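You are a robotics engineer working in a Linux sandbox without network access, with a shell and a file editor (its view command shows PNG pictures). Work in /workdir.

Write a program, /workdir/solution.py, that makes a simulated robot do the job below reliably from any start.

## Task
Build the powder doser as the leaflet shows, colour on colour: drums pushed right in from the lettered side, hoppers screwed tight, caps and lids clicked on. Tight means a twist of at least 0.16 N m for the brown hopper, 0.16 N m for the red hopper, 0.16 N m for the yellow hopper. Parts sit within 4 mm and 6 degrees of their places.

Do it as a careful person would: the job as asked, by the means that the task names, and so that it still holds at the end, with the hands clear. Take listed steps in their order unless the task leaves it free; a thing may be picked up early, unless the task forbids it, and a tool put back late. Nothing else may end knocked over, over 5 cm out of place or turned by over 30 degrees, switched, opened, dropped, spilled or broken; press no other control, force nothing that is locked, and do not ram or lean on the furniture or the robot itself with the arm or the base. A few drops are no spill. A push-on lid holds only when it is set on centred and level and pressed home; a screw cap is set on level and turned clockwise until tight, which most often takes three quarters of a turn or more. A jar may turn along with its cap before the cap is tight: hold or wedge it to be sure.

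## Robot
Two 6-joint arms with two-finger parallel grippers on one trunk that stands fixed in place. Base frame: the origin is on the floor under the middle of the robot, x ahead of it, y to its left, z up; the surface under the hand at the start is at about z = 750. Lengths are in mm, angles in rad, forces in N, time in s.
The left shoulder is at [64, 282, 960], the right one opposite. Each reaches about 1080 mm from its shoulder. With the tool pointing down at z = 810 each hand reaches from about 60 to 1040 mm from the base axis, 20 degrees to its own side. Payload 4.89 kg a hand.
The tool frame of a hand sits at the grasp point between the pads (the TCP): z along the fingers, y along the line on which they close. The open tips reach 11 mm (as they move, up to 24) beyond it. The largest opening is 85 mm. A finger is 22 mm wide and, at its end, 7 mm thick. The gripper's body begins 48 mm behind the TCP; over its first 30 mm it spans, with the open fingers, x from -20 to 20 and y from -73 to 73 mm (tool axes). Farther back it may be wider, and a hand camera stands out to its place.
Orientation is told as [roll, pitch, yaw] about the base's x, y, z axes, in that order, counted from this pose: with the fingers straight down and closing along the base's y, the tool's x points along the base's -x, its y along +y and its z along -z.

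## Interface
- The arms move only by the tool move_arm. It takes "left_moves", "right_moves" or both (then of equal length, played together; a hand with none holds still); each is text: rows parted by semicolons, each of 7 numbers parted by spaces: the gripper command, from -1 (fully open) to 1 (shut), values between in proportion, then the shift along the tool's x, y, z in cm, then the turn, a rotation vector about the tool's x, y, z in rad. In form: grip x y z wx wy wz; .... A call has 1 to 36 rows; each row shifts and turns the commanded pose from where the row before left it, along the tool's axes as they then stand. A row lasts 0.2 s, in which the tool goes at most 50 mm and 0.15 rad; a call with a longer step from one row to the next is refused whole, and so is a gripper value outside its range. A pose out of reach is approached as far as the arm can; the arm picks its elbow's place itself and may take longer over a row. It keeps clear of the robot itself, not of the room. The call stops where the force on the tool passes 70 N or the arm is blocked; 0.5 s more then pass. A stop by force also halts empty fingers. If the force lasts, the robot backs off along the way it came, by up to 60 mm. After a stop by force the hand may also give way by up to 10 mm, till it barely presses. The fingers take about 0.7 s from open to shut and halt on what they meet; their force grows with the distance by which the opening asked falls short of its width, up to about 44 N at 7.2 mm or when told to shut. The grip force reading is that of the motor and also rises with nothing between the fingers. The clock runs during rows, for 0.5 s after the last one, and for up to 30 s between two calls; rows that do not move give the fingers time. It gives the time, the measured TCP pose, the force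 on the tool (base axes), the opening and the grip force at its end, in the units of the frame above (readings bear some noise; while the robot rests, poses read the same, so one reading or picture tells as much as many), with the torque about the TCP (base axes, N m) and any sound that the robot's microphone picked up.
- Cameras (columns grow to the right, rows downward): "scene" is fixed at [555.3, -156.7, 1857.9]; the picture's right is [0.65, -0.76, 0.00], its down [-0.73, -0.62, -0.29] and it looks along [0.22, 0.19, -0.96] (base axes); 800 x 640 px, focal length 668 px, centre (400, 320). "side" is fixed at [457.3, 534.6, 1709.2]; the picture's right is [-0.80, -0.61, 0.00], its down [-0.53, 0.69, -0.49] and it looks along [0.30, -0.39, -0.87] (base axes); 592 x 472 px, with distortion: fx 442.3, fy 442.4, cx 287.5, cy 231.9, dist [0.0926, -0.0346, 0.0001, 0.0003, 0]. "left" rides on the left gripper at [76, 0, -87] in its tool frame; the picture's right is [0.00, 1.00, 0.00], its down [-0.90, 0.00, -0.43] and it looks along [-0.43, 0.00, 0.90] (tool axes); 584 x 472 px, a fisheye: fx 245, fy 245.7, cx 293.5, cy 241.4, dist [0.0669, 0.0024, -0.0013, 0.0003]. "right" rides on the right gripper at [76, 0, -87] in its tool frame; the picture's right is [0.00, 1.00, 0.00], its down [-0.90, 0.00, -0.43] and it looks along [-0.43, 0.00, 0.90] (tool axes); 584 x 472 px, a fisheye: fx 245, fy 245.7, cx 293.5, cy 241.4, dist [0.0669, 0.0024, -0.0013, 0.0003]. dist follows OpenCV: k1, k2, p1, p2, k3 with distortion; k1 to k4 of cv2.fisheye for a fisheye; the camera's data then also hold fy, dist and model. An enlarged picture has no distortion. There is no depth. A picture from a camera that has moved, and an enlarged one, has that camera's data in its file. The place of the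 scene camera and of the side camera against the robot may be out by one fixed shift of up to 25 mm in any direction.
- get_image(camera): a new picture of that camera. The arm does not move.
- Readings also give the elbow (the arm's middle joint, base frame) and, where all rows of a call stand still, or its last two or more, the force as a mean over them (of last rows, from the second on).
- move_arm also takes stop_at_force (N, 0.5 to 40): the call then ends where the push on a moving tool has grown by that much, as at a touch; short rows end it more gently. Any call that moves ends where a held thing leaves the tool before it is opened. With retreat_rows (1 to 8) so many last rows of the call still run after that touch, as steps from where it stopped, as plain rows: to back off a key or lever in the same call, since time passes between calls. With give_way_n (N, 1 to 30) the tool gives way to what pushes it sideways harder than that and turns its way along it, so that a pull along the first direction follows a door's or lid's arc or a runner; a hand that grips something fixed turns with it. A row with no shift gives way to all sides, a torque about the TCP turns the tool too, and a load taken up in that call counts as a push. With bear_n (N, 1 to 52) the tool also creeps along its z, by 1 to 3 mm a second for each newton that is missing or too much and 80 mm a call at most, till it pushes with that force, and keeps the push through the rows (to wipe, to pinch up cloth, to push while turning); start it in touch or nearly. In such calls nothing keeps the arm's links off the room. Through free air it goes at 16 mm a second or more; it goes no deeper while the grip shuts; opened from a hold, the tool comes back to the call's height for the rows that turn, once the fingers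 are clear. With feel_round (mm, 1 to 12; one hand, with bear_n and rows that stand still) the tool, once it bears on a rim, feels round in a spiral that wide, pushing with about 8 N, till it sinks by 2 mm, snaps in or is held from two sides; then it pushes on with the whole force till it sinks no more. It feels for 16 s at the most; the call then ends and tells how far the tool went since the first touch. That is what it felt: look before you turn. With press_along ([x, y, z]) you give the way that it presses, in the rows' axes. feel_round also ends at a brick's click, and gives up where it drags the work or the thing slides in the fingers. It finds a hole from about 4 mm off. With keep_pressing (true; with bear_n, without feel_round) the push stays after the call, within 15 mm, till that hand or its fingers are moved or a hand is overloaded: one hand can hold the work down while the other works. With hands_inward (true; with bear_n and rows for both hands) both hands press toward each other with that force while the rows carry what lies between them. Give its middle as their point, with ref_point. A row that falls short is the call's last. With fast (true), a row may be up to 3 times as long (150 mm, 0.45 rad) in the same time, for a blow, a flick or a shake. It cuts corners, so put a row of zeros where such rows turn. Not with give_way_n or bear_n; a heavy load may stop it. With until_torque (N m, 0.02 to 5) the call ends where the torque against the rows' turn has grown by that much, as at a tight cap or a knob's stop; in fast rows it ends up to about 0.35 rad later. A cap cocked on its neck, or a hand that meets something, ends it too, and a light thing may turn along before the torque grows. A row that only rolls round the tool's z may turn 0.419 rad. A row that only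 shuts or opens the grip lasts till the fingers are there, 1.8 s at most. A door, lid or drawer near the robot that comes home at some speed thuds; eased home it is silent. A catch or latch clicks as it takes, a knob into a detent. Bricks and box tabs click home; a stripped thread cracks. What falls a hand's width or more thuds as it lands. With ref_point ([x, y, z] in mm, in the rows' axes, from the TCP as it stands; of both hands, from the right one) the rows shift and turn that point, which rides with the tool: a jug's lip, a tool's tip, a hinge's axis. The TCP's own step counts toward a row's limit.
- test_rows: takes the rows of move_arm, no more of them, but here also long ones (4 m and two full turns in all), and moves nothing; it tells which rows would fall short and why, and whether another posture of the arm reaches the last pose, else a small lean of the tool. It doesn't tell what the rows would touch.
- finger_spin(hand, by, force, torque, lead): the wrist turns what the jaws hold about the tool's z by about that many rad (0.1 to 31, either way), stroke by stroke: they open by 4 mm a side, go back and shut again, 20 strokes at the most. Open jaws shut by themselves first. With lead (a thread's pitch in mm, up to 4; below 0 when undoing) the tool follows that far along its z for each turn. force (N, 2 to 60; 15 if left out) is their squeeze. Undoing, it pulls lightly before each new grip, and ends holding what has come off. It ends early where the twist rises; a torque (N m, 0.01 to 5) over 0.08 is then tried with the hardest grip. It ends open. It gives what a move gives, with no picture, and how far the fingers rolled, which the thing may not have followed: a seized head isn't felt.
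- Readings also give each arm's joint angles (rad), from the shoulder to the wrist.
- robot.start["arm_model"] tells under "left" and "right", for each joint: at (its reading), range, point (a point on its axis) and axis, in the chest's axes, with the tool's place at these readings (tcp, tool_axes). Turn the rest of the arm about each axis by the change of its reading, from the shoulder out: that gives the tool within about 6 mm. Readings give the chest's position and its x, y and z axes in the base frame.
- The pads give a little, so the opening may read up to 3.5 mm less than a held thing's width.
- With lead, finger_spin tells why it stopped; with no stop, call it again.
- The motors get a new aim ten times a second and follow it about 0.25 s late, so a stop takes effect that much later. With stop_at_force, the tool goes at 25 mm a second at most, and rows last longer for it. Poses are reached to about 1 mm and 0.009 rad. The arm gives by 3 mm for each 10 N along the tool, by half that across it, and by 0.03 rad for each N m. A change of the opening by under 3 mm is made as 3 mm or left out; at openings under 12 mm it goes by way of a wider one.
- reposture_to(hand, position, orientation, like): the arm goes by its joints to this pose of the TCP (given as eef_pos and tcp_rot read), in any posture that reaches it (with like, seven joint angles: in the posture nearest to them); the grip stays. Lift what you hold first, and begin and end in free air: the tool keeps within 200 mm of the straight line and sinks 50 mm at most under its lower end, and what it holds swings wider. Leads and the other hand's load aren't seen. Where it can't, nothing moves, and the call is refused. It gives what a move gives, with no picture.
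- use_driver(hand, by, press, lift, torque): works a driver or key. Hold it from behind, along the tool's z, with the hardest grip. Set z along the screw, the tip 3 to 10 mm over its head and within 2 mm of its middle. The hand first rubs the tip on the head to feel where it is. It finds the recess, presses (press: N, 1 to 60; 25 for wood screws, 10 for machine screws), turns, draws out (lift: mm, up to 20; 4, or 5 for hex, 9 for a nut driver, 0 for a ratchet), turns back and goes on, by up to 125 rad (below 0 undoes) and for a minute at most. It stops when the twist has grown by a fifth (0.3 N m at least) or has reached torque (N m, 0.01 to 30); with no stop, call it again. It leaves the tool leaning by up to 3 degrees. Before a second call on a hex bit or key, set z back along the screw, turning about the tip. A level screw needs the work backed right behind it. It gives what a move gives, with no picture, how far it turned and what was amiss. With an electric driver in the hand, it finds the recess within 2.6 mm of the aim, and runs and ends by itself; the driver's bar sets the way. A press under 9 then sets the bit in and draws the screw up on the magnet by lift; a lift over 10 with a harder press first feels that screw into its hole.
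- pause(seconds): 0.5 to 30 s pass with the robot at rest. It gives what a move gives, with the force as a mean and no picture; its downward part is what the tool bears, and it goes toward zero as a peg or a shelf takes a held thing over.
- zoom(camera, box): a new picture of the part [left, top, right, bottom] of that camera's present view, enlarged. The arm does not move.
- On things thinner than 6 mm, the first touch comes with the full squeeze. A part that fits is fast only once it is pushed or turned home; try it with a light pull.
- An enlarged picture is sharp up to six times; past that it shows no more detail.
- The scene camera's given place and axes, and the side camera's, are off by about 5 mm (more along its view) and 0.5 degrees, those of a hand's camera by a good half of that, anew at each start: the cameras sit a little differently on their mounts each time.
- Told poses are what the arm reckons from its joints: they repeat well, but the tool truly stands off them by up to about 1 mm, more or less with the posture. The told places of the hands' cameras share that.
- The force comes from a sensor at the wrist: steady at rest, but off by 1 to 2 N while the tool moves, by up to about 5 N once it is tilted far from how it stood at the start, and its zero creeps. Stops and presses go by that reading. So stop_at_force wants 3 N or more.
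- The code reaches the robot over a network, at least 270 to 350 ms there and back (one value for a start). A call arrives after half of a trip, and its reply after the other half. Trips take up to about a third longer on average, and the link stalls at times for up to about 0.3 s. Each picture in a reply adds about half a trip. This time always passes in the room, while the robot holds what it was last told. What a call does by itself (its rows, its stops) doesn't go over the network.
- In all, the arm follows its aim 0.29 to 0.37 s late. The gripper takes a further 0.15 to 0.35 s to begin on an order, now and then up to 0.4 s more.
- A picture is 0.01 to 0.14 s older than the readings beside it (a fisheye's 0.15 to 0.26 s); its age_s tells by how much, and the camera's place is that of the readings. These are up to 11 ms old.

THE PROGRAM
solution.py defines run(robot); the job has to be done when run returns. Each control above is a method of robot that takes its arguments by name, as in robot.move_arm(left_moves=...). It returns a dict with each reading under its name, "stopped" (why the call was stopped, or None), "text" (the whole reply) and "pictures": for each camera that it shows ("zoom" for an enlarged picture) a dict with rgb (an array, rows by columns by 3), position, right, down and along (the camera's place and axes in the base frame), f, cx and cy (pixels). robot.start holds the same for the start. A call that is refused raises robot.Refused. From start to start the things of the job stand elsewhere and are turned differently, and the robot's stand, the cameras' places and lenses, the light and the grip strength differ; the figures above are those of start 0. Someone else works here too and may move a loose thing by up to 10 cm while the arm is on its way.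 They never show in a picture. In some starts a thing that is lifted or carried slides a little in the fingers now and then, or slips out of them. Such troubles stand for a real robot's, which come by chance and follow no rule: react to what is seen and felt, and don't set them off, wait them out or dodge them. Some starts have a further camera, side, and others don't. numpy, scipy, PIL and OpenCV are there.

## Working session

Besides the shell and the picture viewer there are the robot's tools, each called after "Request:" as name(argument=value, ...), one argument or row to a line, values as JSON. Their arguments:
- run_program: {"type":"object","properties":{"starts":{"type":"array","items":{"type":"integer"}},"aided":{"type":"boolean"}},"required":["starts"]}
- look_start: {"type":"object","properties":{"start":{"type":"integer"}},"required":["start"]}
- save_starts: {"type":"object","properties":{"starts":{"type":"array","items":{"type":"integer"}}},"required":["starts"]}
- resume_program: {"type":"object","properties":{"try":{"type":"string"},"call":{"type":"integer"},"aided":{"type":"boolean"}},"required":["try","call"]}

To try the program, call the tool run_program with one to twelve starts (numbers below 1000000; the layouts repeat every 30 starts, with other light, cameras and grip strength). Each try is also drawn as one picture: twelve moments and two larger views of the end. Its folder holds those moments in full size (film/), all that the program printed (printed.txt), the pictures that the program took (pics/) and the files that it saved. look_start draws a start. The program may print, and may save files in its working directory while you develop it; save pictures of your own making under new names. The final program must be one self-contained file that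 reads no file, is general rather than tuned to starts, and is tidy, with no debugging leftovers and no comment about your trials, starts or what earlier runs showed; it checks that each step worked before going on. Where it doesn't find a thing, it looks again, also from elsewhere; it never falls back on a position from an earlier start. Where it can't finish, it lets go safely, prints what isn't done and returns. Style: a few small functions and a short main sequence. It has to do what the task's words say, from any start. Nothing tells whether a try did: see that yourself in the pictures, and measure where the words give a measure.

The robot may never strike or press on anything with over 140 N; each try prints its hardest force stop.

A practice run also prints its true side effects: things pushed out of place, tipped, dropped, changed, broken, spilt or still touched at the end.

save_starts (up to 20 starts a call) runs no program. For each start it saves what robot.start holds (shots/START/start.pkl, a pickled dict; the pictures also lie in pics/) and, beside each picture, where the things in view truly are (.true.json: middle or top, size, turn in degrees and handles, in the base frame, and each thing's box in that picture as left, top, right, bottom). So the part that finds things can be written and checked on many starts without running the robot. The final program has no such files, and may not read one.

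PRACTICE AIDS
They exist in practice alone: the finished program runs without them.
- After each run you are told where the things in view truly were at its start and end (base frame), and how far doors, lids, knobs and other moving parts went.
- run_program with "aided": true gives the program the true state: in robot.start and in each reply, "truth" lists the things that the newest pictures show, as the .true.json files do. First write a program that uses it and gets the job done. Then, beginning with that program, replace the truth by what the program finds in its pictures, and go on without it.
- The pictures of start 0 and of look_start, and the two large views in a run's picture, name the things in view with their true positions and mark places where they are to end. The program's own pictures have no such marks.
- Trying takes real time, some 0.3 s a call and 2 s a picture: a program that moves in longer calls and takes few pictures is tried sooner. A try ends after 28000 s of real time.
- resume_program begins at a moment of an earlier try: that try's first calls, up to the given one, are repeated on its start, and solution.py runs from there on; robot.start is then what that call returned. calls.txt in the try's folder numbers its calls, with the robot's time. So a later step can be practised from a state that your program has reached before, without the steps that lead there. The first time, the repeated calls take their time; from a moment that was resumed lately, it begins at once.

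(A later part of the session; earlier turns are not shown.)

```bash
cd /workdir; cat dev/v_rec.py; cat dev/src/40_vision.py
```

```text
# usage: v_rec.py RUN:PIC[:tag[:kind]] ...   overlays of logged fits
exec(open('/workdir/dev/off.py').read())
ims=[]
for a in sys.argv[1:]:
    run,pic,*rest=a.split(':');r=rec_of(run,int(pic),*[x or None for x in rest]);vs=rec_views(run,r);k=KINDS[r[1]]
    print(a,r[0],r[1],r[2],'support %.2f n%d painted %.2f'%(support(k.solid,r[3],vs).mean(),len(support(k.solid,r[3],vs)),painted(k.solid,r[2],r[3],vs)),[ '%.2f'%v.white for v in vs])
    for v in vs[-2:]:
        im=np.clip(v.image/(v.white*v.camera.cast)*200,0,255).astype(np.uint8);im[v.free==0]//=2
        p,t=outline(k.solid,r[3],v)
        if len(p)>5:
            _,off,st,w=v.edges_near(apply(r[3],p),t@r[3][:3,:3].T,1.2);g=st*np.exp(-(2*off/w)**2)
            for u,s in zip(v.project(apply(r[3],p)),g): cv2.circle(im,tuple(np.rint(u*8).astype(int)),10,(0,255,0) if s>.35 else (255,0,255),-1,cv2.LINE_AA,3)
        ims.append(cv2.resize(im,(440,440),interpolation=cv2.INTER_AREA))
sheet(ims,3)
# ---------------------------------------------------------------- seeing


TABLE = 750.0
PLAN_HEIGHT, PLAN_CELL, SLANTS = TABLE + 20, 2.0, 8
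FLAT = np.diag([0, 0, 300, 9000, 9000, 0])  # springs that hold a fit flat on the table
# Middle and spread of log(red / green), log(green / blue) and log(brightness), with white at 0.
PAINTS = {"slate": ((0.0, 0.0, -0.8), (0.1, 0.1, 0.35)), "beech": ((0.25, 0.38, -0.25), (0.08, 0.12, 0.45)),
          "white": ((0.02, 0.04, -0.1), (0.08, 0.1, 0.6)), "black": ((0.03, 0.03, -1.4), (0.13, 0.15, 0.4)),
          "brown": ((0.43, 0.3, -0.8), (0.14, 0.15, 0.5)), "red": ((1.0, 0.14, -0.4), (0.28, 0.16, 0.7)),
          "yellow": ((0.17, 1.15, -0.2), (0.13, 0.38, 0.7))}


def likeness(colours, paint):
    """How well colours agree with a paint, from 0 to 1."""
    r, g, b = np.moveaxis(np.log(colours + 0.02), -1, 0)
    tones = r - g, g - b, np.maximum(r, np.maximum(g, b))
    return np.exp(-0.5 * sum(((tone - middle) / spread) ** 2 for tone, middle, spread in zip(tones, *PAINTS[paint])))


def camera_pose(picture):
    axes = np.c_[picture["right"], picture["down"], picture["along"]]
    return pose(picture["position"], Rotation.from_matrix(axes).as_matrix())


def sample(image, pixels):
    if not len(pixels):
        return np.zeros(pixels.shape[:-1] + image.shape[2:], np.float32)
    maps = pixels.reshape(len(pixels), -1, 2).astype(np.float32)
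    found = cv2.remap(image, maps, None, cv2.INTER_LINEAR, borderMode=cv2.BORDER_CONSTANT)
    return found.reshape(pixels.shape[:-1] + image.shape[2:]).astype(np.float32)


class Camera:
    """A hand camera: its place on the gripper as told, the correction found for that, its colour cast."""

    def __init__(self, told):
        self.told, self.fix, self.cast = told, np.eye(4), np.ones(3)

    @property
    def mount(self):
        return self.told @ self.fix

    def balance(self, views):
        """Takes the colour cast from the bright parts of its views."""
        colours = np.vstack([view.image[::8, ::8].reshape(-1, 3) / view.white for view in views])
        bright = colours[colours.min(1) > 0.6]
        self.cast = np.median(bright / bright.max(1, keepdims=True), 0)


class View:
    """A picture from a hand camera, with the gripper masked out."""

    def __init__(self, picture, camera, gap):
        self.camera, self.told = camera, camera_pose(picture)
        self.f, self.centre = picture["f"], np.array([picture["cx"], picture["cy"]]) - 0.5
        self.image = cv2.GaussianBlur(picture["rgb"].astype(np.uint16) * 256, (0, 0), 0.8)
        self.free = np.zeros(self.image.shape[:2], np.uint8)
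        self.free[3:-3, 3:-3] = 1
        tool = self.told @ inv(camera.told)
        for low, high in [*hand_boxes(gap)[:8], np.array([(-20, -42, -100), (20, 42, -54)])]:
            self.blank(apply(tool, grid(*np.c_[low - 1.5, high + 1.5])))
        self.white = np.percentile(self.image[::6, ::6].max(-1), 85)
        self.screens = []

    def blank(self, points):
        """Leaves out the part of the picture that these points span."""
        cv2.fillConvexPoly(self.free, cv2.convexHull(self.project(points).clip(-9999, 9999).astype(np.int32)), 0)

    def behind(self, screens):
        """The same view, knowing of solids that may stand in the way."""
        view = copy(self)
        view.screens = screens
        vars(view).pop("plan", None)
        return view

    @property
    def pose(self):
        return self.told @ self.camera.fix

    @property
    def eye(self):
        return self.pose[:3, 3]

    def project(self, points):
        p = apply(inv(self.pose), points)
        return self.f * p[..., :2] / np.maximum(p[..., 2:], 1) + self.centre

    def sees(self, points):
        seen = sample(self.free, self.project(points)) > 0
        for solid, T in self.screens:
            seen[seen] = ~solid.hides(apply(inv(T), points[seen]), apply(inv(T), self.eye))
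        return seen

    def colours(self, points):
        """Colours at points, with white at about 1."""
        return sample(self.image, self.project(points)) / (self.white * self.camera.cast).astype(np.float32)

    def flatten(self, points):
        """Where the rays through points meet the level plane of the plan."""
        eye = self.eye
        return eye[:2] + (points[..., :2] - eye[:2]) * (eye[2] - PLAN_HEIGHT) / (eye[2] - points[..., 2:])

    def level(self, image, corner, cell, shape, height):
        """The image as it would lie on a level plane; rows go along x."""
        K = np.array([[self.f, 0, self.centre[0]], [0, self.f, self.centre[1]], [0, 0, 1]])
        plane = np.array([[0, cell, corner[0]], [cell, 0, corner[1]], [0, 0, height], [0, 0, 1]])
        return cv2.warpPerspective(image, K @ inv(self.pose)[:3] @ plane, tuple(map(int, shape[::-1])),
                                   flags=cv2.INTER_LINEAR | cv2.WARP_INVERSE_MAP)

    @cached_property
    def plan(self):
        """The picture laid flat, as maps of edges by their slant and of paints; and the maps' corner."""
        rays = np.c_[(grid(*[(0, len(self.free))] * 2) - self.centre) / self.f, np.ones(4)] @ self.pose[:3, :3].T
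        rays[:, 2] = np.minimum(rays[:, 2], -0.6 * norm(rays[:, :2], axis=1))
        ground = self.flatten(self.eye + rays)
        where = ground.min(0), PLAN_CELL / 2, np.ceil(np.ptp(ground, axis=0) / PLAN_CELL) * 2, PLAN_HEIGHT
        blur = 0.4 * self.f / (self.eye[2] - PLAN_HEIGHT)
        image = cv2.GaussianBlur(self.image, (0, 0), blur) if blur > 0.8 else self.image
        colours = self.level(image, *where) / (self.white * self.camera.cast).astype(np.float32)
        free = cv2.erode(self.level(self.free, *where), np.ones((5, 5)), borderValue=0)
        logs = np.log(colours + 0.15)
        gx, gy = (cv2.Sobel(logs, -1, *order, scale=1 / 8) for order in ((0, 1), (1, 0)))
        xx, yy, xy = (np.einsum("ijk,ijk->ij", a, b) for a, b in ((gx, gx), (gy, gy), (gx, gy)))
        sharp = np.maximum(xx + yy - cv2.blur(xx + yy, (5, 5)), 0)
        strength = free * sharp / (sharp + 0.025 ** 2)
        slant = np.arctan2(-2 * xy, yy - xx + 1e-12)
        maps = [2 * cv2.GaussianBlur(strength * (np.cos(slant - a) + 0.3 * np.cos(2 * (slant - a))), (0, 0), 2.0)
                [::2, ::2] for a in around(SLANTS).astype(np.float32)]
        maps += [free[::2, ::2] * likeness(colours[::2, ::2], paint) for paint in PAINTS]
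        return np.pad((np.clip(maps, -1, 1) * 100).astype(np.int8), [(0, 0), (1, 1), (1, 1)]), where[0] - PLAN_CELL

    def hints(self, paint, point, radius):
        """Whether there is some of a paint, and something with edges, round a point."""
        maps, corner = self.plan
        (i, j), (k, l) = ((self.flatten(point) - corner + [[-radius], [radius]]) / PLAN_CELL).clip(0).astype(int)
        window = maps[:, i:k, j:l]
        return min(np.sum(window[SLANTS + list(PAINTS).index(paint)] > 50), np.sum(window[:SLANTS] > 35) / 3) > 20

    def match(self, solid, paint, turns, spots):
        """How well the solid suits the picture at each spot (rows) in each turn (columns)."""
        maps, corner = self.plan
        middle = spots.mean(0)
        placed = pose(middle) @ turns
        points, tangents, faces = solid.sketches(apply(inv(placed), self.eye[None])[:, 0])
        edges = self.flatten(apply(placed, points))
        slants = np.rint(heading(self.flatten(apply(placed, points + tangents)) - edges) * SLANTS / np.pi) % SLANTS
        layers = np.c_[slants, np.full(faces.shape[:2], SLANTS + list(PAINTS).index(paint))].astype(int)
        cells = np.rint((np.hstack([edges, self.flatten(apply(placed, faces))]) - corner) / PLAN_CELL).astype(int)
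        steps = np.rint((self.flatten(spots + placed[0, :3, :3] @ solid.middle + turns[0, :3, 3])
                         - self.flatten(apply(placed[0], solid.middle))) / PLAN_CELL).astype(int)
        low, high = cells.min((0, 1)) + steps.min(0), cells.max((0, 1)) + steps.max(0) + 1
        rows, columns = (np.arange(a, b).clip(0, n - 1) for a, b, n in zip(low, high, maps.shape[1:]))
        window = maps[:, rows[:, None], columns]
        strides = np.array([len(columns), 1])
        index = (layers * window[0].size + (cells - low) @ strides)[..., None] + steps @ strides
        values = window.ravel().take(index)
        return values[:, :48].sum(1, dtype=np.int16).T / 4800, values[:, 48:].sum(1, dtype=np.int16).T / 1600

    def edges_near(self, points, tangents, reach):
        """For each model edge point: the way across it, how far that way a pictured edge lies, its strength."""
        rays = points - self.eye
        across = unit(np.cross(rays, tangents))
        pixel = np.median(rays @ self.pose[:3, 2]) / self.f
        width = max(reach, 2 * pixel)
        step = max(pixel / 2, width / 16)
        offsets = step * np.arange(-int(width / step) - 2, int(width / step) + 3)
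        middle = self.project(points)
        sideways, along = ((self.project(points + 0.1 * v) - middle) * 10 for v in (across, tangents))
        strip = middle[:, None] + offsets[:, None] * sideways[:, None]
        colours = sum(sample(self.image, strip + k * 2 * unit(along)[:, None]) for k in (-1, 0, 1)) / (3 * self.white)
        slope = norm(colours[:, 2:] - colours[:, :-2], axis=-1) / (colours[:, 1:-1].mean(-1) + 0.15)
        before, here, after = slope[:, :-2], slope[:, 1:-1], slope[:, 2:]
        strength = ((here > before) & (here >= after)) * here ** 2 / (here ** 2 + 0.04 ** 2)
        best = np.arange(len(points)), (strength * np.exp(-1.4 * (offsets[2:-2] / width) ** 2)).argmax(1)
        fraction = (before - after)[best] / np.minimum(2 * (before - 2 * here + after)[best], -1e-6)
        seen = (sample(self.free, strip[:, [0, -1]]) > 0).all(1)
        return across, offsets[2:-2][best[1]] + step * fraction.clip(-1, 1), strength[best] * seen, width


def outline(solid, T, view):
    """The solid's edges that the view can see, in the solid's own frame."""
    eye = apply(inv(T), view.eye)
    points, tangents = solid.seen_edges(eye, 3 * norm(eye - solid.middle) / view.f)
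    seen = view.sees(apply(T, points + 1.5 * unit(eye - points))) & (angle_between(tangents, points - eye) > 0.2)
    return points[seen], tangents[seen]


def misfit(solid, T, view, edges, reach):
    """Weighted offsets of pictured edges from the model's, with the points and ways that they act along."""
    points = apply(T, edges[0])
    across, offset, strength, width = view.edges_near(points, edges[1] @ T[:3, :3].T, reach)
    weight = np.sqrt(strength / (1 + (2.5 * offset / width) ** 2))
    return points, across * weight[:, None], offset * weight


def nudge(twist, about):
    """The motion by a shift and a turn (in mm at 30 mm from the point `about`)."""
    return pose(about + twist[:3]) @ turn(twist[3:], 1 / 30) @ pose(-about)


def levers(points, ways, about):
    return np.c_[ways, np.cross(points - about, ways) / 30]


def springs(shifts, turns, R=np.eye(3)):
    """How stiffly a fit is tied to its guess, along and about the axes R."""
    axes = np.kron(np.eye(2), R)
    return axes @ np.diag([*shifts, *turns]) @ axes.T


def fit(solid, guess, views, reaches=(3, 2, 1.2, 0.7), stiffness=np.eye(6) * 0.1):
    """Moves a solid from a guess until its edges lie on those in the pictures."""
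    T, moved = guess, np.zeros(6)
    for reach in reaches:
        outlines = [(view, outline(solid, T, view)) for view in views]
        for _ in range(2):
            middle = apply(T, solid.middle)
            H, b = stiffness + np.eye(6), -stiffness @ moved
            for points, ways, offsets in (misfit(solid, T, v, e, reach) for v, e in outlines if len(e[0]) > 5):
                J = levers(points, ways, middle)
                H, b = H + J.T @ J, b + J.T @ offsets
            twist = np.linalg.solve(H, b)
            T, moved = nudge(twist, middle) @ T, moved + twist
    return T


def support(solid, T, views):
    """How well the pictures bear out each of the solid's visible edge points, from 0 to 1."""
    shares = [np.zeros(10)]
    for view in views:
        points, tangents = outline(solid, T, view)
        if len(points) > 5:
            _, offset, strength, width = view.edges_near(apply(T, points), tangents @ T[:3, :3].T, 1.2)
            shares.append(strength * np.exp(-(2 * offset / width) ** 2))
    return np.concatenate(shares)


def best_fit(solid, guesses, views, **options):
    """The best fit from several guesses, and its support; the first guess is kept unless another is clearly better."""
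    fits = [fit(solid, T, views, **options) for T in guesses]
    shares = [support(solid, T, views) for T in fits]
    merits = [share.sum() / np.sqrt(len(share)) for share in shares]
    best = np.argmax([1.07 * merits[0], *merits[1:]])
    return fits[best], shares[best].mean()


def fit_with_camera(camera, solid, T, views, reaches, stiffness):
    """Moves a solid, and a camera on its gripper, until the solid's edges lie on those in the pictures."""
    ties, moved = np.diag([*np.diag(stiffness), 0, 0, 0, 300, 300, 300]), np.zeros(12)
    for reach in reaches:
        outlines = [(view, outline(solid, T, view)) for view in views]
        for _ in range(3):
            middle = apply(T, solid.middle)
            H, b = ties + np.eye(12), -ties @ moved
            for view, edges in outlines:
                points, ways, offsets = misfit(solid, T, view, edges, reach)
                own = levers(apply(inv(view.pose), points), ways @ view.pose[:3, :3], 0)
                J = np.c_[levers(points, ways, middle), -own]
                H, b = H + J.T @ J, b + J.T @ offsets
            twist = np.linalg.solve(H, b)
            T, moved = nudge(twist[:6], middle) @ T, moved + twist
            camera.fix = camera.fix @ nudge(twist[6:], np.zeros(3))
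    return T


def laid_flat(T):
    return shift(*T[:2, 3], TABLE - 0.5) @ turn(Z, heading(T[:3, 0]))


def calibrate(camera, solid, T, views):
    """Finds the camera's true place on its gripper from views of a solid that lies flat; gives the solid's pose."""
    best = 0, camera.fix, T
    for offset in [0 * X, *[4 * X, 4 * Y, -4 * X, -4 * Y] * 2]:
        camera.fix = best[1] @ pose(offset)
        T = fit_with_camera(camera, solid, laid_flat(best[2]), views, (8, 5, 3, 2, 1.2), FLAT)
        best = max(best, (support(solid, T, views).mean(), camera.fix, T), key=lambda trial: trial[0])
    _, camera.fix, T = best
    return fit_with_camera(camera, solid, T, views, (1.2, 0.7, 0.5), FLAT / 30)


def best_views(views, point, solid, count):
    """The views that would best show a solid at a point: all of it, large, and from above."""
    ball = point + min(0.7 * solid.radius, 60) * np.vstack([np.eye(3), -np.eye(3), np.zeros(3)])
    rated = [(v.sees(ball).mean() ** 3 * v.f * (v.eye - point)[2] / norm(v.eye - point) ** 2, v) for v in views]
    rated.sort(key=lambda pair: -pair[0])
    return [view for rating, view in rated[:count] if rating > 0.25 * rated[0][0]]


def painted(solid, paint, T, views):
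    """The share of the solid's visible faces that show its paint."""
    shares = [np.zeros(3)]
    for view in views:
        points = apply(T, solid.seen_skin(apply(inv(T), view.eye), 80))
        shares.append(likeness(view.colours(points), paint)[view.sees(points)])
    return np.concatenate(shares).mean()


def tilted(solid, T):
    """A pose tipped every way, by as much as lifts the solid's rim 10 mm, or by 0.28 at the most."""
    middle = pose(apply(T, solid.middle))
    hull = apply(inv(middle) @ T, solid.hull)
    axes = [turn(Z, a)[:3, 0] for a in around(8) + heading(T[:3, 1])]
    return [middle @ turn(axis, min(0.28, 10 / np.cross(axis, hull)[:, 2].max())) @ inv(middle) @ T for axis in axes]


def best_match(solid, paint, turns, spots, views):
    edges, faces = np.mean([view.match(solid, paint, turns, spots) for view in views], 0)
    scores = (edges + 0.03) * (faces + 0.1)
    spot, k = np.unravel_index(scores.argmax(), scores.shape)
    return scores[spot, k], pose(spots[spot]) @ turns[k]


def rate(solid, paint, T, views):
    return support(solid, T, views).mean() * np.sqrt(painted(solid, paint, T, views))


def trust(part, T, views):
    """How well pictures bear out a part at a pose: mostly by its edges, as sheen can hide its paint."""
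    colour = min(4 * painted(part.solid, part.paint, T, views), 1)
    return support(part.solid, T, views).mean() * np.sqrt(colour) / (0.75 if part.solid.glass else 1)


def merit(solid, paint, T, views):
    """Like the rating, but it gains by explaining more of the pictures."""
    shares = support(solid, T, views)
    return shares.sum() * np.sqrt(painted(solid, paint, T, views) / len(shares))


def rematch(solid, paint, guess, views):
    """The best match near a rough pose."""
    middle = apply(guess, solid.middle)
    spots = middle + grid(*[range(-6, 7, 2)] * 2, range(-9, 10, 3))
    turns = [turn(Z, k * 3 / solid.radius) @ pose(-middle) @ guess for k in (-1, 0, 1)]
    return best_match(solid, paint, np.array(turns), spots, views)


def polish(kind, paint, guess, views, rounds=3):
    """The best pose near a guess and its rating; tries the part's twins, tilts and other heights too."""
    solid = kind.solid

    def likeliest(starts, count):
        return [T for _, T in sorted((rematch(solid, paint, T, views) for T in starts), key=lambda m: -m[0])[:count]]

    def winner(starts):
        fits = [fit(solid, T, views, (3, 1.5, 0.8)) for T in starts]
        return max(((merit(solid, paint, T, views), T) for T in fits), key=lambda pair: pair[0])

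    best, T = winner([guess] + likeliest([guess @ twin for twin in kind.twins], 1))
    for _ in range(rounds):
        middle = pose(apply(T, solid.middle))
        level = min(kind.turns, key=lambda rest: norm(rest[2, :3] - T[2, :3]))
        starts = [shift(z=dz) @ middle @ swing(T[:3, :3] @ level[2, :3], Z) @ inv(middle) @ T
                  for dz in (-5, 5)]
        starts += likeliest([T @ twin for twin in kind.twins[1:]], 2)
        starts += likeliest([tipped for U in [T] + starts[2:3] for tipped in tilted(solid, U)], 3)
        score, found = winner(starts)
        if score > best:
            T = found
        if score < 1.03 * best:
            break
        best = score
    return rate(solid, paint, T, views), T


def reconsider(kind, paint, guess, views):
    """Like polish; where the outcome is poor, it tries each way in which the part could lie at that place."""
    solid, found = kind.solid, [polish(kind, paint, guess, views)]
    if found[0][0] < 0.4:
        spots = np.r_[apply(guess, solid.middle)[:2], TABLE] + grid(*[range(-12, 13, 4)] * 2, (0, 5, 10))
        rests = np.round(kind.turns[:, 2, 2], 2)
        guesses = [best_match(solid, paint, kind.turns[rests == rest], spots, views)[1] for rest in np.unique(rests)]
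        found += [polish(kind, paint, T, views) for T in guesses]
    return max(found, key=lambda pair: merit(solid, paint, pair[1], views))


def leading(solid, rated, count):
    """The best of some rated poses that lie apart."""
    kept = []
    for rating, T in sorted(rated, key=lambda pair: -pair[0]):
        if len(kept) < count and all(norm(apply(T - U, solid.middle)) > 12 for _, U in kept):
            kept.append((rating, T))
    return kept


def sightings(kind, paint, views, area, count, plausible=lambda T: True):
    """Rated poses at which the views show such a part within a rectangle of the table, best first."""
    solid = kind.solid
    tile = grid(*[spaced(-24, 24, 4)] * 2, (-20, -9))
    rough = []
    for middle in grid(*(spaced(low, high, 48) for low, high in area.T), [PLAN_HEIGHT]):
        near = best_views(views, middle, solid, 4)
        if near and np.mean([view.hints(paint, middle, 20 + solid.radius / 2) for view in near]) >= 0.5:
            rough.append(best_match(solid, paint, kind.turns, tile + middle, near))

    def refined(refine, found, keep):
        rated = []
        for _, guess in found:
            near = best_views(views, apply(guess, solid.middle), solid, 4) or views[:1]
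            rating, T = refine(guess, near)
            rated.append((rating * min(len(near) / 3, 1), T))
        return leading(solid, [(rating, T) for rating, T in rated if plausible(T)], keep)

    matched = refined(partial(rematch, solid, paint), leading(solid, rough, 6 * count + 6), 3 * count + 1)
    fitted = refined(partial(polish, kind, paint, rounds=0), matched, count + 1)
    askew = [(0, T) for _, T in matched[:count + 1]]  # a part that stands tilted fits badly at first
    return refined(partial(reconsider, kind, paint), leading(solid, fitted + askew, 2 * count + 2), count + 2)
```

```bash
cd /workdir; export OMP_NUM_THREADS=1; python dev/v_rec.py 045_start93:123:refit:plinth 045_start93:123:examine:bridge 045_start93:161:refit:plinth 2>&1 | tail; grep -h "seat bridge" runs/04[235]_start*/log.txt | cut -c1-100; grep -n "def rec_of" -A12 dev/off.py
```

```text
Traceback (most recent call last):
  File "/workdir/dev/v_rec.py", line 5, in <module>
    run,pic,*rest=a.split(':');r=rec_of(run,int(pic),*[x or None for x in rest]);vs=rec_views(run,r);k=KINDS[r[1]]
                                 ~~~~~~^^^^^^^^^^^^^^^^^^^^^^^^^^^^^^^^^^^^^^^^^
  File "<string>", line 76, in rec_of
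IndexError: list index out of range
   682 c329 p127   seat bridge out/aside/angle [0.44 0.5  0.1 ] fast True
   679 c331 p132   seat bridge out/aside/angle [2.4  1.39 0.25] fast True
   669 c317 p124   seat bridge out/aside/angle [0.44 0.43 0.33] fast True
   657 c318 p124   seat bridge out/aside/angle [0.28 0.59 0.1 ] fast True
   689 c334 p132   seat bridge out/aside/angle [0.87 1.69 0.32] fast True
   640 c318 p124   seat bridge out/aside/angle [0.24 0.68 0.5 ] fast True
   682 c318 p124   seat bridge out/aside/angle [0.9  0.34 0.43] fast True
   750 c351 p137   seat bridge out/aside/angle [-0.27  0.96  0.31] fast True
   664 c318 p124   seat bridge out/aside/angle [0.24 0.71 0.18] fast True
   652 c319 p124   seat bridge out/aside/angle [-0.    0.64  0.26] fast True
   638 c320 p124   seat bridge out/aside/angle [0.23 0.87 0.51] fast True
   707 c343 p130   seat bridge out/aside/angle [0.65 0.64 0.21] fast True
   664 c316 p124   seat bridge out/aside/angle [0.39 0.48 0.15] fast True
   660 c317 p124   seat bridge out/aside/angle [0.65 0.53 0.26] fast True
   729 c345 p130   seat bridge out/aside/angle [0.4  0.4  0.34] fast True
   661 c329 p127   seat bridge out/aside/angle [-0.12  0.76  0.07] fast True
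   851 c394 p150   seat bridge out/aside/angle [0.78 0.91 0.46] fast True
   648 c315 p124   seat bridge out/aside/angle [0.66 0.39 0.27] fast True
   761 c373 p142   seat bridge out/aside/angle [0.89 0.56 0.9 ] fast True
   635 c318 p124   seat bridge out/aside/angle [0.44 0.5  0.13] fast True
   668 c320 p124   seat bridge out/aside/angle [0.7  0.18 0.15] fast True
   701 c335 p130   seat bridge out/aside/angle [-0.02  0.23  0.15] fast True
   712 c340 p130   seat bridge out/aside/angle [1.11 1.46 0.17] fast True
   745 c359 p134   seat bridge out/aside/angle [0.85 1.08 0.29] fast True
   659 c320 p124   seat bridge out/aside/angle [2.5  1.75 0.54] fast True
   717 c344 p130   seat bridge out/aside/angle [2.33 2.11 0.3 ] fast True
   774 c368 p136   seat bridge out/aside/angle [2.31 2.25 0.32] fast True
   831 c392 p142   seat bridge out/aside/angle [3.81 3.48 0.22] fast True
   938 c427 p148   seat bridge out/aside/angle [4.11 2.49 0.2 ] fast True
  1073 c472 p156   seat bridge out/aside/angle [3.6  2.88 0.19] fast True
  1132 c497 p162   seat bridge out/aside/angle [4.16 1.78 0.2 ] fast True
   631 c315 p124   seat bridge out/aside/angle [0.56 1.08 0.13] fast True
   700 c336 p132   seat bridge out/aside/angle [0.99 0.65 0.34] fast True
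   653 c318 p124   seat bridge out/aside/angle [0.27 0.25 0.11] fast True
75:def rec_of(run,pic,tag=None,kind=None):
76-    return [r for r in records(run) if r[4] and r[4][-1][0]==pic-1 and tag in (None,r[0]) and kind in (None,r[1])][0]
77-def run_survey(run):
78-    cams={}
79-    fs=zooms(run)
80-    for r in records(run):
81-        for i,fix,cast,told,gap,scr in r[4]:
82-            c=Camera(told);c.fix,c.cast=fix,cast;cams.setdefault(tuple(fix.ravel().round(5)),(c,[]))[1].append(json.load(open(fs[i].replace('.png','.json')))['position'][1])
83-    cams=[c for c,y in sorted(cams.values(),key=lambda p:-np.mean(p[1]))]
84-    return [View(loadpic(f),cams[min(i//16,len(cams)-1)],85) for i,f in enumerate(fs[:32])]
85-def load_parts(run):
86-    out=[]
87-    for n,c,T in pickle.load(open(f'/workdir/runs/{run}/parts.pkl','rb')):
```

View /tmp/m.png

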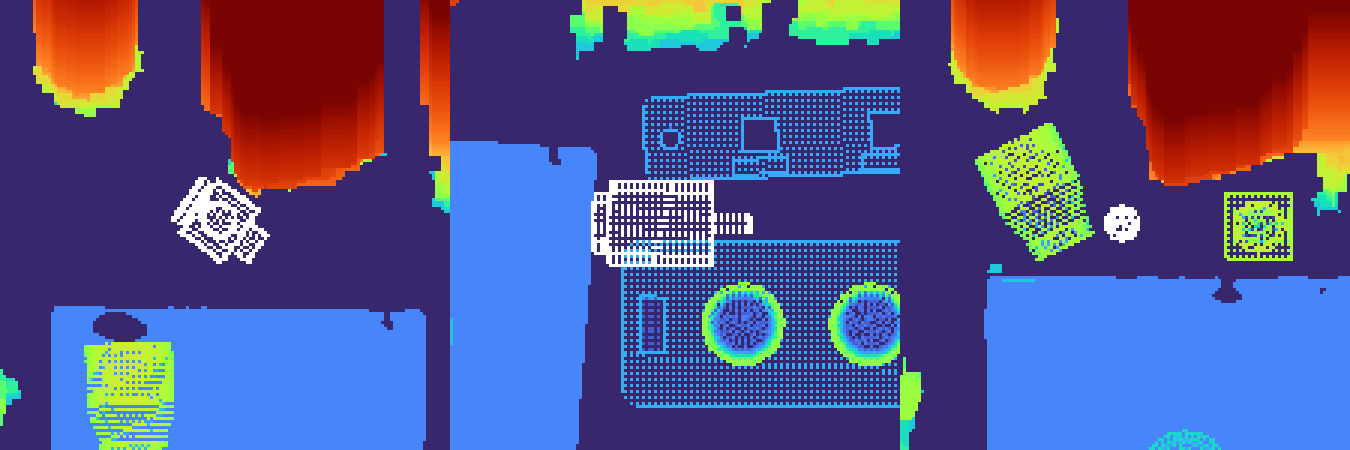

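```bash
cd /workdir; export OMP_NUM_THREADS=1; python dev/v_rec.py 045_start93:124:refit:plinth 045_start93:124:examine:bridge 045_start93:162:refit:plinth 2>&1 | tail; grep -h "refit plinth" runs/045_start*/log.txt | awk '$7<"r0.6"' | cut -c1-100; grep -H " fix " runs/045_start*/log.txt | cut -c1-160; sed -n 22,112p runs/045_start93/log.txt | grep "plinth\|seat"|cut -c1-120
```

```text
045_start93:124:refit:plinth refit plinth slate support 0.45 n506 painted 0.75 ['44657.55', '45620.00']
045_start93:124:examine:bridge examine bridge beech support 0.65 n1330 painted 0.71 ['44657.55', '45620.00']
045_start93:162:refit:plinth refit plinth slate support 0.46 n507 painted 0.74 ['43512.00', '44216.55']
   745 c359 p134   refit plinth True r0.49 n483 moved [-0.5  0.8 -0.1] 0.1 
   659 c320 p124   refit plinth True r0.45 n506 moved [ 0.3 -0.6 -0.4] 0.2 
   685 c331 p127   refit plinth True r-1.00 n68 moved [0. 0. 0.] 0.0 
   689 c334 p128   refit plinth True r-1.00 n68 moved [0. 0. 0.] 0.0 
   717 c344 p130   refit plinth True r0.40 n514 moved [-0.   0.1 -0.3] 0.1 
   742 c355 p133   refit plinth True r-1.00 n68 moved [0. 0. 0.] 0.0 
   747 c358 p134   refit plinth True r-1.00 n68 moved [0. 0. 0.] 0.0 
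   774 c368 p136   refit plinth True r0.38 n515 moved [ 0.2  0.  -0.2] 0.1 
   831 c392 p142   refit plinth True r0.46 n486 moved [ 0.3  0.8 -0.8] 0.2 
   861 c406 p146   refit plinth True r-1.00 n67 moved [0. 0. 0.] 0.0 
   938 c427 p148   refit plinth True r0.44 n486 moved [ 0.4 -0.6 -0.9] 0.2 
  1073 c472 p156   refit plinth True r0.37 n499 moved [-0.1 -0.3 -0.7] 0.2 
  1132 c497 p162   refit plinth True r0.46 n507 moved [ 0.  -1.9 -0.7] 0.2 
   700 c336 p132   refit plinth True r0.58 n539 moved [-0.3  1.1  0.3] 0.1 
runs/045_start101/log.txt:   276 c153 p72 fix [0.  0.  5.8] [0.  0.1 0.2] [-0.7 -0.2  1.9] [ 0.1  0.1 -0.1]
runs/045_start102/log.txt:   268 c153 p72 fix [-0.6 -3.1  1.9] [ 0.2 -0.1  0.2] [ 0.1  0.8 -2.4] [ 0.3 -0.1 -0.1]
runs/045_start104/log.txt:   288 c153 p72 fix [2.  1.7 1.1] [ 0.1  0.2 -0.1] [-3.   0.5  2.8] [-0.2  0.  -0. ]
runs/045_start105/log.txt:   286 c153 p72 fix [0.5 0.9 0.6] [-0.2  0.1  0.2] [ 1.9 -0.5  6.4] [ 0.1  0.2 -0.2]
runs/045_start108/log.txt:   283 c153 p72 fix [ 0.4 -2.2 -2.9] [-0.1 -0.2 -0.2] [-1.4  0.   1.5] [0.1 0.1 0.1]
runs/045_start90/log.txt:   269 c153 p72 fix [ 1.6 -0.4 -1. ] [ 0.2 -0.4 -0.3] [-0.9 -0.9 -1.8] [ 0.3 -0.  -0.3]
runs/045_start93/log.txt:   283 c153 p72 fix [-1.4 -0.3 -2.8] [0.3 0.3 0.3] [-0.6  0.4  0. ] [ 0.1 -0.1  0.2]
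runs/045_start95/log.txt:   278 c153 p72 fix [-3.9  0.4  1.6] [-0.  0. -0.] [-4.1  0.6  8. ] [ 0.1 -0.1  0. ]
runs/045_start96/log.txt:   269 c153 p72 fix [ 0.5 -2.4 -4. ] [-0.2  0.2 -0.4] [ 2.  -1.4 -4.7] [-0.1  0.2  0. ]
runs/045_start97/log.txt:   279 c153 p72 fix [1.9 3.8 1.9] [-0.3 -0.2 -0.1] [-0.3  0.9 -1.9] [ 0.2  0.2 -0.4]
   365 c178 p81   refit plinth True r0.73 n464 moved [ 0.1 -0.   0.2] 0.2 
   368 c180 p82   refit plinth True r0.73 n895 moved [-0.1  0.   0.1] 0.0 
   384 c188 p84   refit plinth True r0.75 n435 moved [-0.3 -0.  -0. ] 0.1 
   384 c188 p84   seat cup out/aside/angle [-0.26  0.14  0.89] fast True
   417 c203 p89   refit plinth True r0.74 n395 moved [ 0.3  0.  -0.1] 0.1 
   420 c205 p90   refit plinth True r0.74 n765 moved [ 0.   0.  -0.1] 0.0 
   437 c214 p92   refit plinth True r0.78 n449 moved [-0.4  0.2  0.1] 0.0 
   437 c214 p92   seat cup out/aside/angle [-0.29  0.09  1.01] fast True
   472 c229 p97   refit plinth True r0.76 n477 moved [-1.2  0.3 -0.5] 0.1 
   475 c231 p98   refit plinth True r0.75 n885 moved [ 0.2 -0.  -0.2] 0.0 
   492 c240 p100   refit plinth True r0.81 n457 moved [-0.1 -0.5  0.2] 0.1 
   492 c240 p100   seat cup out/aside/angle [-0.45  1.19  0.87] fast True
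   525 c255 p105   refit plinth True r0.78 n362 moved [ 1.6  0.3 -0. ] 0.1 
   528 c257 p106   refit plinth True r0.79 n662 moved [-0.  -0.1  0. ] 0.0 
   545 c266 p108   refit plinth True r0.75 n385 moved [-0.1 -0.3  0.3] 0.1 
   545 c266 p108   seat upright out/aside/angle [1.   0.56 0.17] fast True
   577 c282 p113   refit plinth True r0.78 n368 moved [-1.6  0.5 -0.5] 0.1 
   580 c284 p114   refit plinth True r0.79 n668 moved [ 0.2  0.1 -0.3] 0.0 
   597 c293 p116   refit plinth True r0.83 n540 moved [ 0.1  0.1 -0. ] 0.1 
   597 c293 p116   seat upright out/aside/angle [0.67 0.41 0.52] fast True
```

View /tmp/m.png

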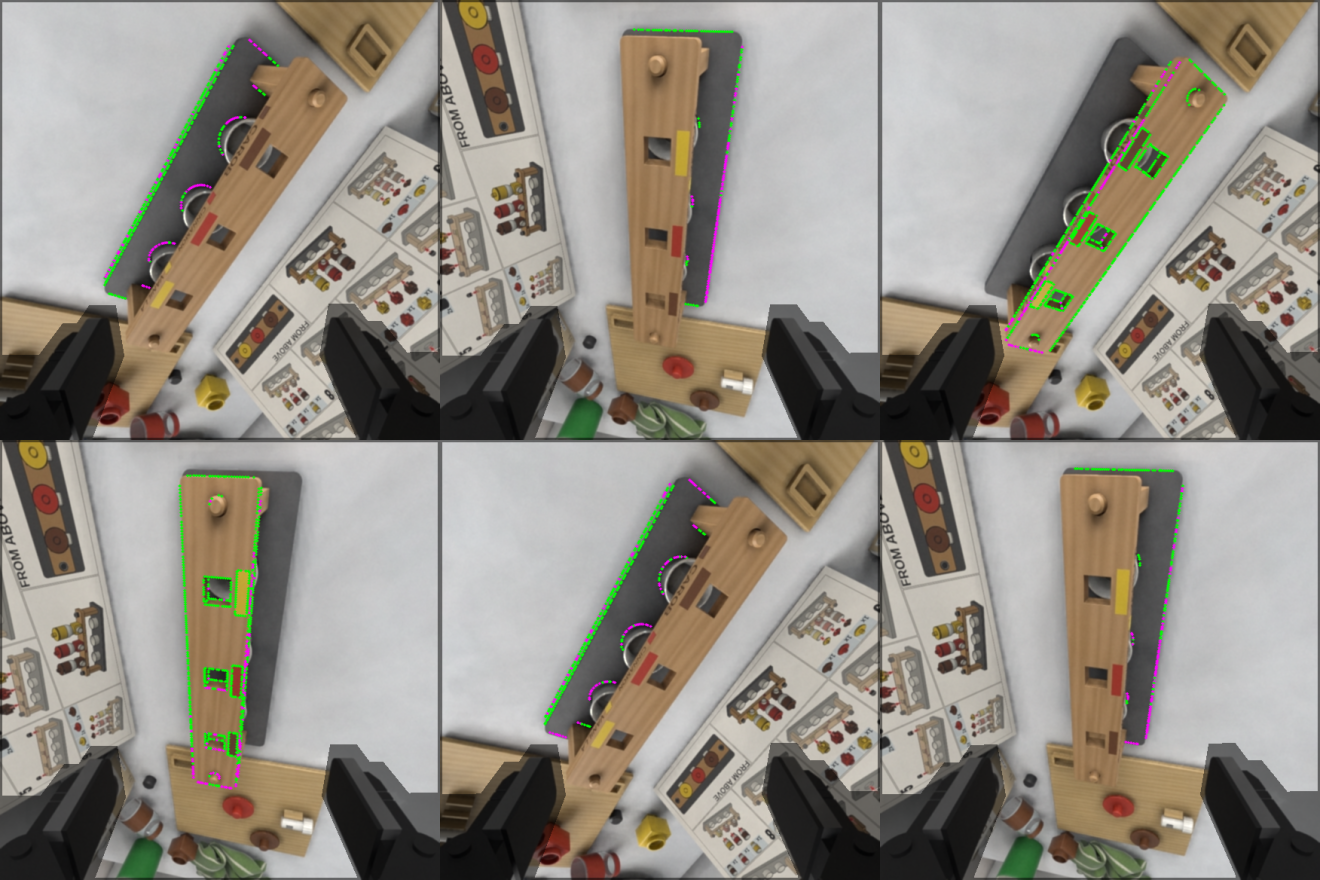

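```bash
cd /workdir; for s in 90 93 95 96 97 101 102 104 105 108; do echo "== $s snaps $(grep -c 'heard:.*snap' runs/045_start$s/log.txt) tight $(grep -c 'torque asked' runs/045_start$s/log.txt)"; grep "seat .*\(lid\|hopper\).*fast True" runs/045_start$s/log.txt | awk '{$1=$2=$3=$4="";print}' | sed 's/out.aside.angle//;s/fast True//' | tr '\n' ' '; echo; done; sed -n 262,282p runs/045_start90/log.txt | cut -c1-170; sed -n 44,56p runs/045_start101/log.txt | cut -c1-170; sed -n 156,176p runs/045_start102/log.txt | cut -c1-170
```

```text
== 90 snaps 5 tight 3
    red hopper  [-0.63 0.26 0.07]      brown hopper  [-0.99 0.59 0.16]      yellow hopper  [-0.37 0.49 0.14]      red lid  [0.83 0.14 0.3 ]      brown lid  [1.14 0.21 0.21]      yellow lid  [1.32 0.1 0.34]  
== 93 snaps 5 tight 3
    red hopper  [-0.07 0.14 0.16]      brown hopper  [-0.86 0.25 0.24]      yellow hopper  [-0.57 0.15 0.24]      red lid  [1.05 0.28 0.17]      brown lid  [1.03 0.07 0.17]      yellow lid  [0.95 0.51 0.47]  
== 95 snaps 5 tight 3
    red hopper  [-0.91 0.37 0.04]      brown hopper  [-0.79 0.37 0.27]      yellow hopper  [-0.36 0.48 0.22]      red lid  [1.36 0.19 0.52]      brown lid  [0.98 0.07 0.18]      yellow lid  [0.99 0.34 0.3 ]  
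== 96 snaps 5 tight 3
    red hopper  [-0.53 0.49 0.34]      brown hopper  [-0.64 0.58 0.11]      yellow hopper  [-0.8 0.42 0.35]      red lid  [1.09 0.15 0.41]      brown lid  [0.99 0.34 0.3 ]      yellow lid  [1.46 0.31 0.56]  
== 97 snaps 5 tight 3
    red hopper  [-0.66 0.37 0.34]      brown hopper  [-0.23 0.37 0.18]      yellow hopper  [-0.51 0.21 0.39]      red lid  [1.2 0.25 0.22]      brown lid  [1.25 0.09 0.21]      yellow lid  [1.51 0.17 0.2 ]  
== 101 snaps 5 tight 3
    red hopper  [-0.64 0.48 0.13]      brown hopper  [-0.48 0.34 0.34]      yellow hopper  [-0.95 0.2 0.18]      red lid  [0.85 0.12 0.45]      brown lid  [1.08 0.13 0.21]      yellow lid  [1.52 0.28 0.46]  
== 102 snaps 5 tight 3
    red hopper  [-0.59 0.39 0.1 ]      brown hopper  [-0.13 0.45 0.24]      yellow hopper  [-0.69 0.19 0.29]      red lid  [1.36 0.27 0.31]      brown lid  [0.39 0.48 0.2 ]      yellow lid  [1.4 0.32 0.22]  
== 104 snaps 5 tight 3
    red hopper  [0.03 0.54 0.24]      brown hopper  [-0.44 0.25 0.34]      yellow hopper  [-0.49 0.47 0.16]      red lid  [1.04 0.26 0.21]      brown lid  [0.81 0.26 0.14]      yellow lid  [1.18 0.43 0.36]  
== 105 snaps 5 tight 3
    red hopper  [-0.62 0.34 0.39]      brown hopper  [-0.3 0.23 0.34]      yellow hopper  [-0.84 0.31 0.43]      red lid  [1.03 0.23 0.32]      brown lid  [1.14 0.06 0.14]      yellow lid  [1.28 0.37 0.25]  
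== 108 snaps 5 tight 3
    red hopper  [-0.57 0.28 0.36]      brown hopper  [-0.26 0.48 0.19]      yellow hopper  [-0.92 0.49 0.06]      red lid  [0.78 0.12 0.31]      brown lid  [0.94 0.25 0.19]      yellow lid  [1.29 0.29 0.26]  
  1064 c507 p179   refit bridge True r0.74 n663 moved [ 0.1  0.1 -0.2] 0.0 
  1070 c509 p179   feel join False short [-0.1  0.   1.2] F [0.6 0.7 0.5] lean 0.01 [-1.78  0.24  0.27]
  1074 c511 p179 STEP advance yellow housing -85.0 wall 1574 cpu 164
  1080 c515 p181   refit bridge True r0.72 n381 moved [-0.6 -0.1 -0.3] 0.0 
  1080 c515 p181   examine yellow housing r0.64 n2 [822.  -31.1 850.7] [-0.1 -0.1 -0.9] moved 1.1 
  1080 c515 p181   seat yellow housing out/aside/angle [-0.75  0.38  0.39] fast True
  1080 c515 p181 STEP advance drum 0.0 wall 1580 cpu 165
  1090 c519 p183   examine drum r0.62 n2 [ 690.5 -221.5  762.5] [ -0.5   4.6 -76.1] moved 0.6 
  1090 c519 p183   cost plan 1.0
  1098 c521 p184   refit drum False r0.03 n204 moved [ 1.2  1.1 -0. ] 0.2 
  1098 c521 p184 MISHAP the drum is not where it was
  1098 c521 p184 STEP advance drum 0.0 wall 1597 cpu 167
  1109 c527 p186   examine drum r0.16 n2 [ 706.3 -258.5  754.5] [88.9 11.2 85.6] moved 272.2 
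  1131 c535 p190   sight drum white 0.57@[ 669 -184  761] 0.17@[ 708 -252  747] 0.16@[ 780 -120  749] 0.15@[ 758 -104  749]
  1152 c543 p194   examine drum r0.65 n4 [ 662.9 -175.9  762.7] [-129.1    4.8  -51.1] moved 126.9 
  1152 c543 p194   cost plan 2.2
  1161 c545 p195   refit drum True r0.70 n178 moved [ 0.2  0.3 -0. ] 0.2 
  1168 c548 p195   clasp right drum gap 25.7/26.4 lean 0.14 [ 654.3 -166.8  780. ] F [ 0.5 -0.2  0.7]
  1172 c550 p195   lifted [ 0. -0. 42.]
  1172 c551 p196   in hand drum r0.61  slid [-1.6  0.6 -0.1] [ 0.  -0.6  0.1] 
  1172 c551 p196   cost join 2.0
   383 c195 p87   clasp left cup gap 52.8/53.4 lean 0.01 [622.9 589.1 790.1] F [-0.4  0.3 -0.4]
   388 c197 p87   lifted [ 0. -0. 41.]
   388 c198 p88   in hand cup r0.53  slid [-0.1 -0.9  0.6] [ 0.  -0.4  0. ] 
   388 c198 p88   cost join 0.0
   388 c198 p88   outlook [0. 0. 0.] lean 0.01
   393 c200 p89   in hand cup r0.41 DOUBT slid [0. 0. 0.] [ 0.  0. -0.] 
   393 c200 p89 MISHAP the cup has shifted in the fingers
   393 c200 p89 STEP advance cup 0.0 wall 884 cpu 143
   393 c201 p90   in hand cup r0.46  slid [-0.3  0.5 -3.5] [-0.1 -1.6 -0. ] 
   393 c201 p90   set down cup None
   393 c201 p90   cost set_down 0.0
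   400 c203 p90   feel set_down False short [0.1 0.5 0. ] F [-0.4 -0.1 -0.7] lean 0.03 
   404 c205 p90   feel set_down True short [ 0.2  0.2 14. ] F [-0.2 -0.3 -0.4] lean 0.03 
   709 c355 p135   refit bridge True r0.76 n200 moved [ 0.1  0.2 -0.3] 0.1 
   709 c355 p135   examine cap r0.77 n2 [793.5 190.7 851.7] [   0.2    0.  -117.6] moved 1.7 
   709 c355 p135   seat cap out/aside/angle [-0.36  0.33  0.23] fast True
   709 c355 p135 STEP advance cap -145.0 wall 1214 cpu 149
   724 c360 p137   examine cap r0.79 n2 [ 849.9 -157.6  759.3] [ -0.2  -0.3 -17.4] moved 2.6 
   724 c360 p137   cost plan 0.7
   726 c362 p138   refit cap True r0.80 n106 moved [-0.2  0.2  0. ] 0.0 
   733 c365 p138 MISHAP the fingers missed the cap and shut to 0 mm
   733 c365 p138 STEP advance cap -145.0 wall 1233 cpu 150
   745 c371 p140   examine cap r0.30 n2 [ 828.7 -147.   792. ] [  90.    -0.  -177.6] moved 289.4 
   770 c379 p144   sight cap black 0.43@[ 785 -217  767] 0.20@[ 991 -148  784] 0.16@[997 -73 781] 0.11@[1002  -32  781]
   780 c383 p146   examine cap r0.83 n2 [ 784.3 -216.4  759.5] [-0.2 -0.   8.7] moved 1.8 
   780 c383 p146   cost plan 0.5
   784 c385 p147   refit cap True r0.76 n104 moved [ 0.1 -0.2  0. ] 0.0 
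   791 c388 p147   clasp right cap gap 22.9/22.6 lean 0.01 [ 784.7 -216.7  787.3] F [ 1.2 -0.8  0.2]
   795 c390 p147   lifted [-1. -0. 41.]
   795 c391 p148   in hand cap r0.65  slid [ 0.5 -0.3 -0.2] [-0.  0.  0.] 
   795 c391 p148   cost join 0.4
   795 c391 p148   outlook [0. 0. 0.] lean 0.00
   798 c393 p149   in hand cap r0.62  slid [-0.3 -0.5 -0.2] [-0.   0.3  0. ] 
   798 c393 p149   refit bridge True r0.70 n270 moved [-0.2 -0.5 -0.1] 0.1 
```

```bash
cd /workdir; export OMP_NUM_THREADS=1; python dev/v_rec.py 045_start90:184:refit 045_start101:89:hand 045_start101:105:hand 045_start102:138:refit 045_start102:137:examine 2>&1 | tail
```

```text
045_start90:184:refit refit drum white support 0.03 n200 painted 0.85 ['45936.55']
045_start101:89:hand hand cup white support 0.41 n215 painted 0.67 ['30789.85']
045_start101:105:hand hand cup white support 0.41 n200 painted 0.71 ['33565.55']
045_start102:138:refit refit cap black support 0.80 n106 painted 0.25 ['34126.10']
045_start102:137:examine examine cap black support 0.79 n205 painted 0.34 ['35506.00', '39583.85']
```

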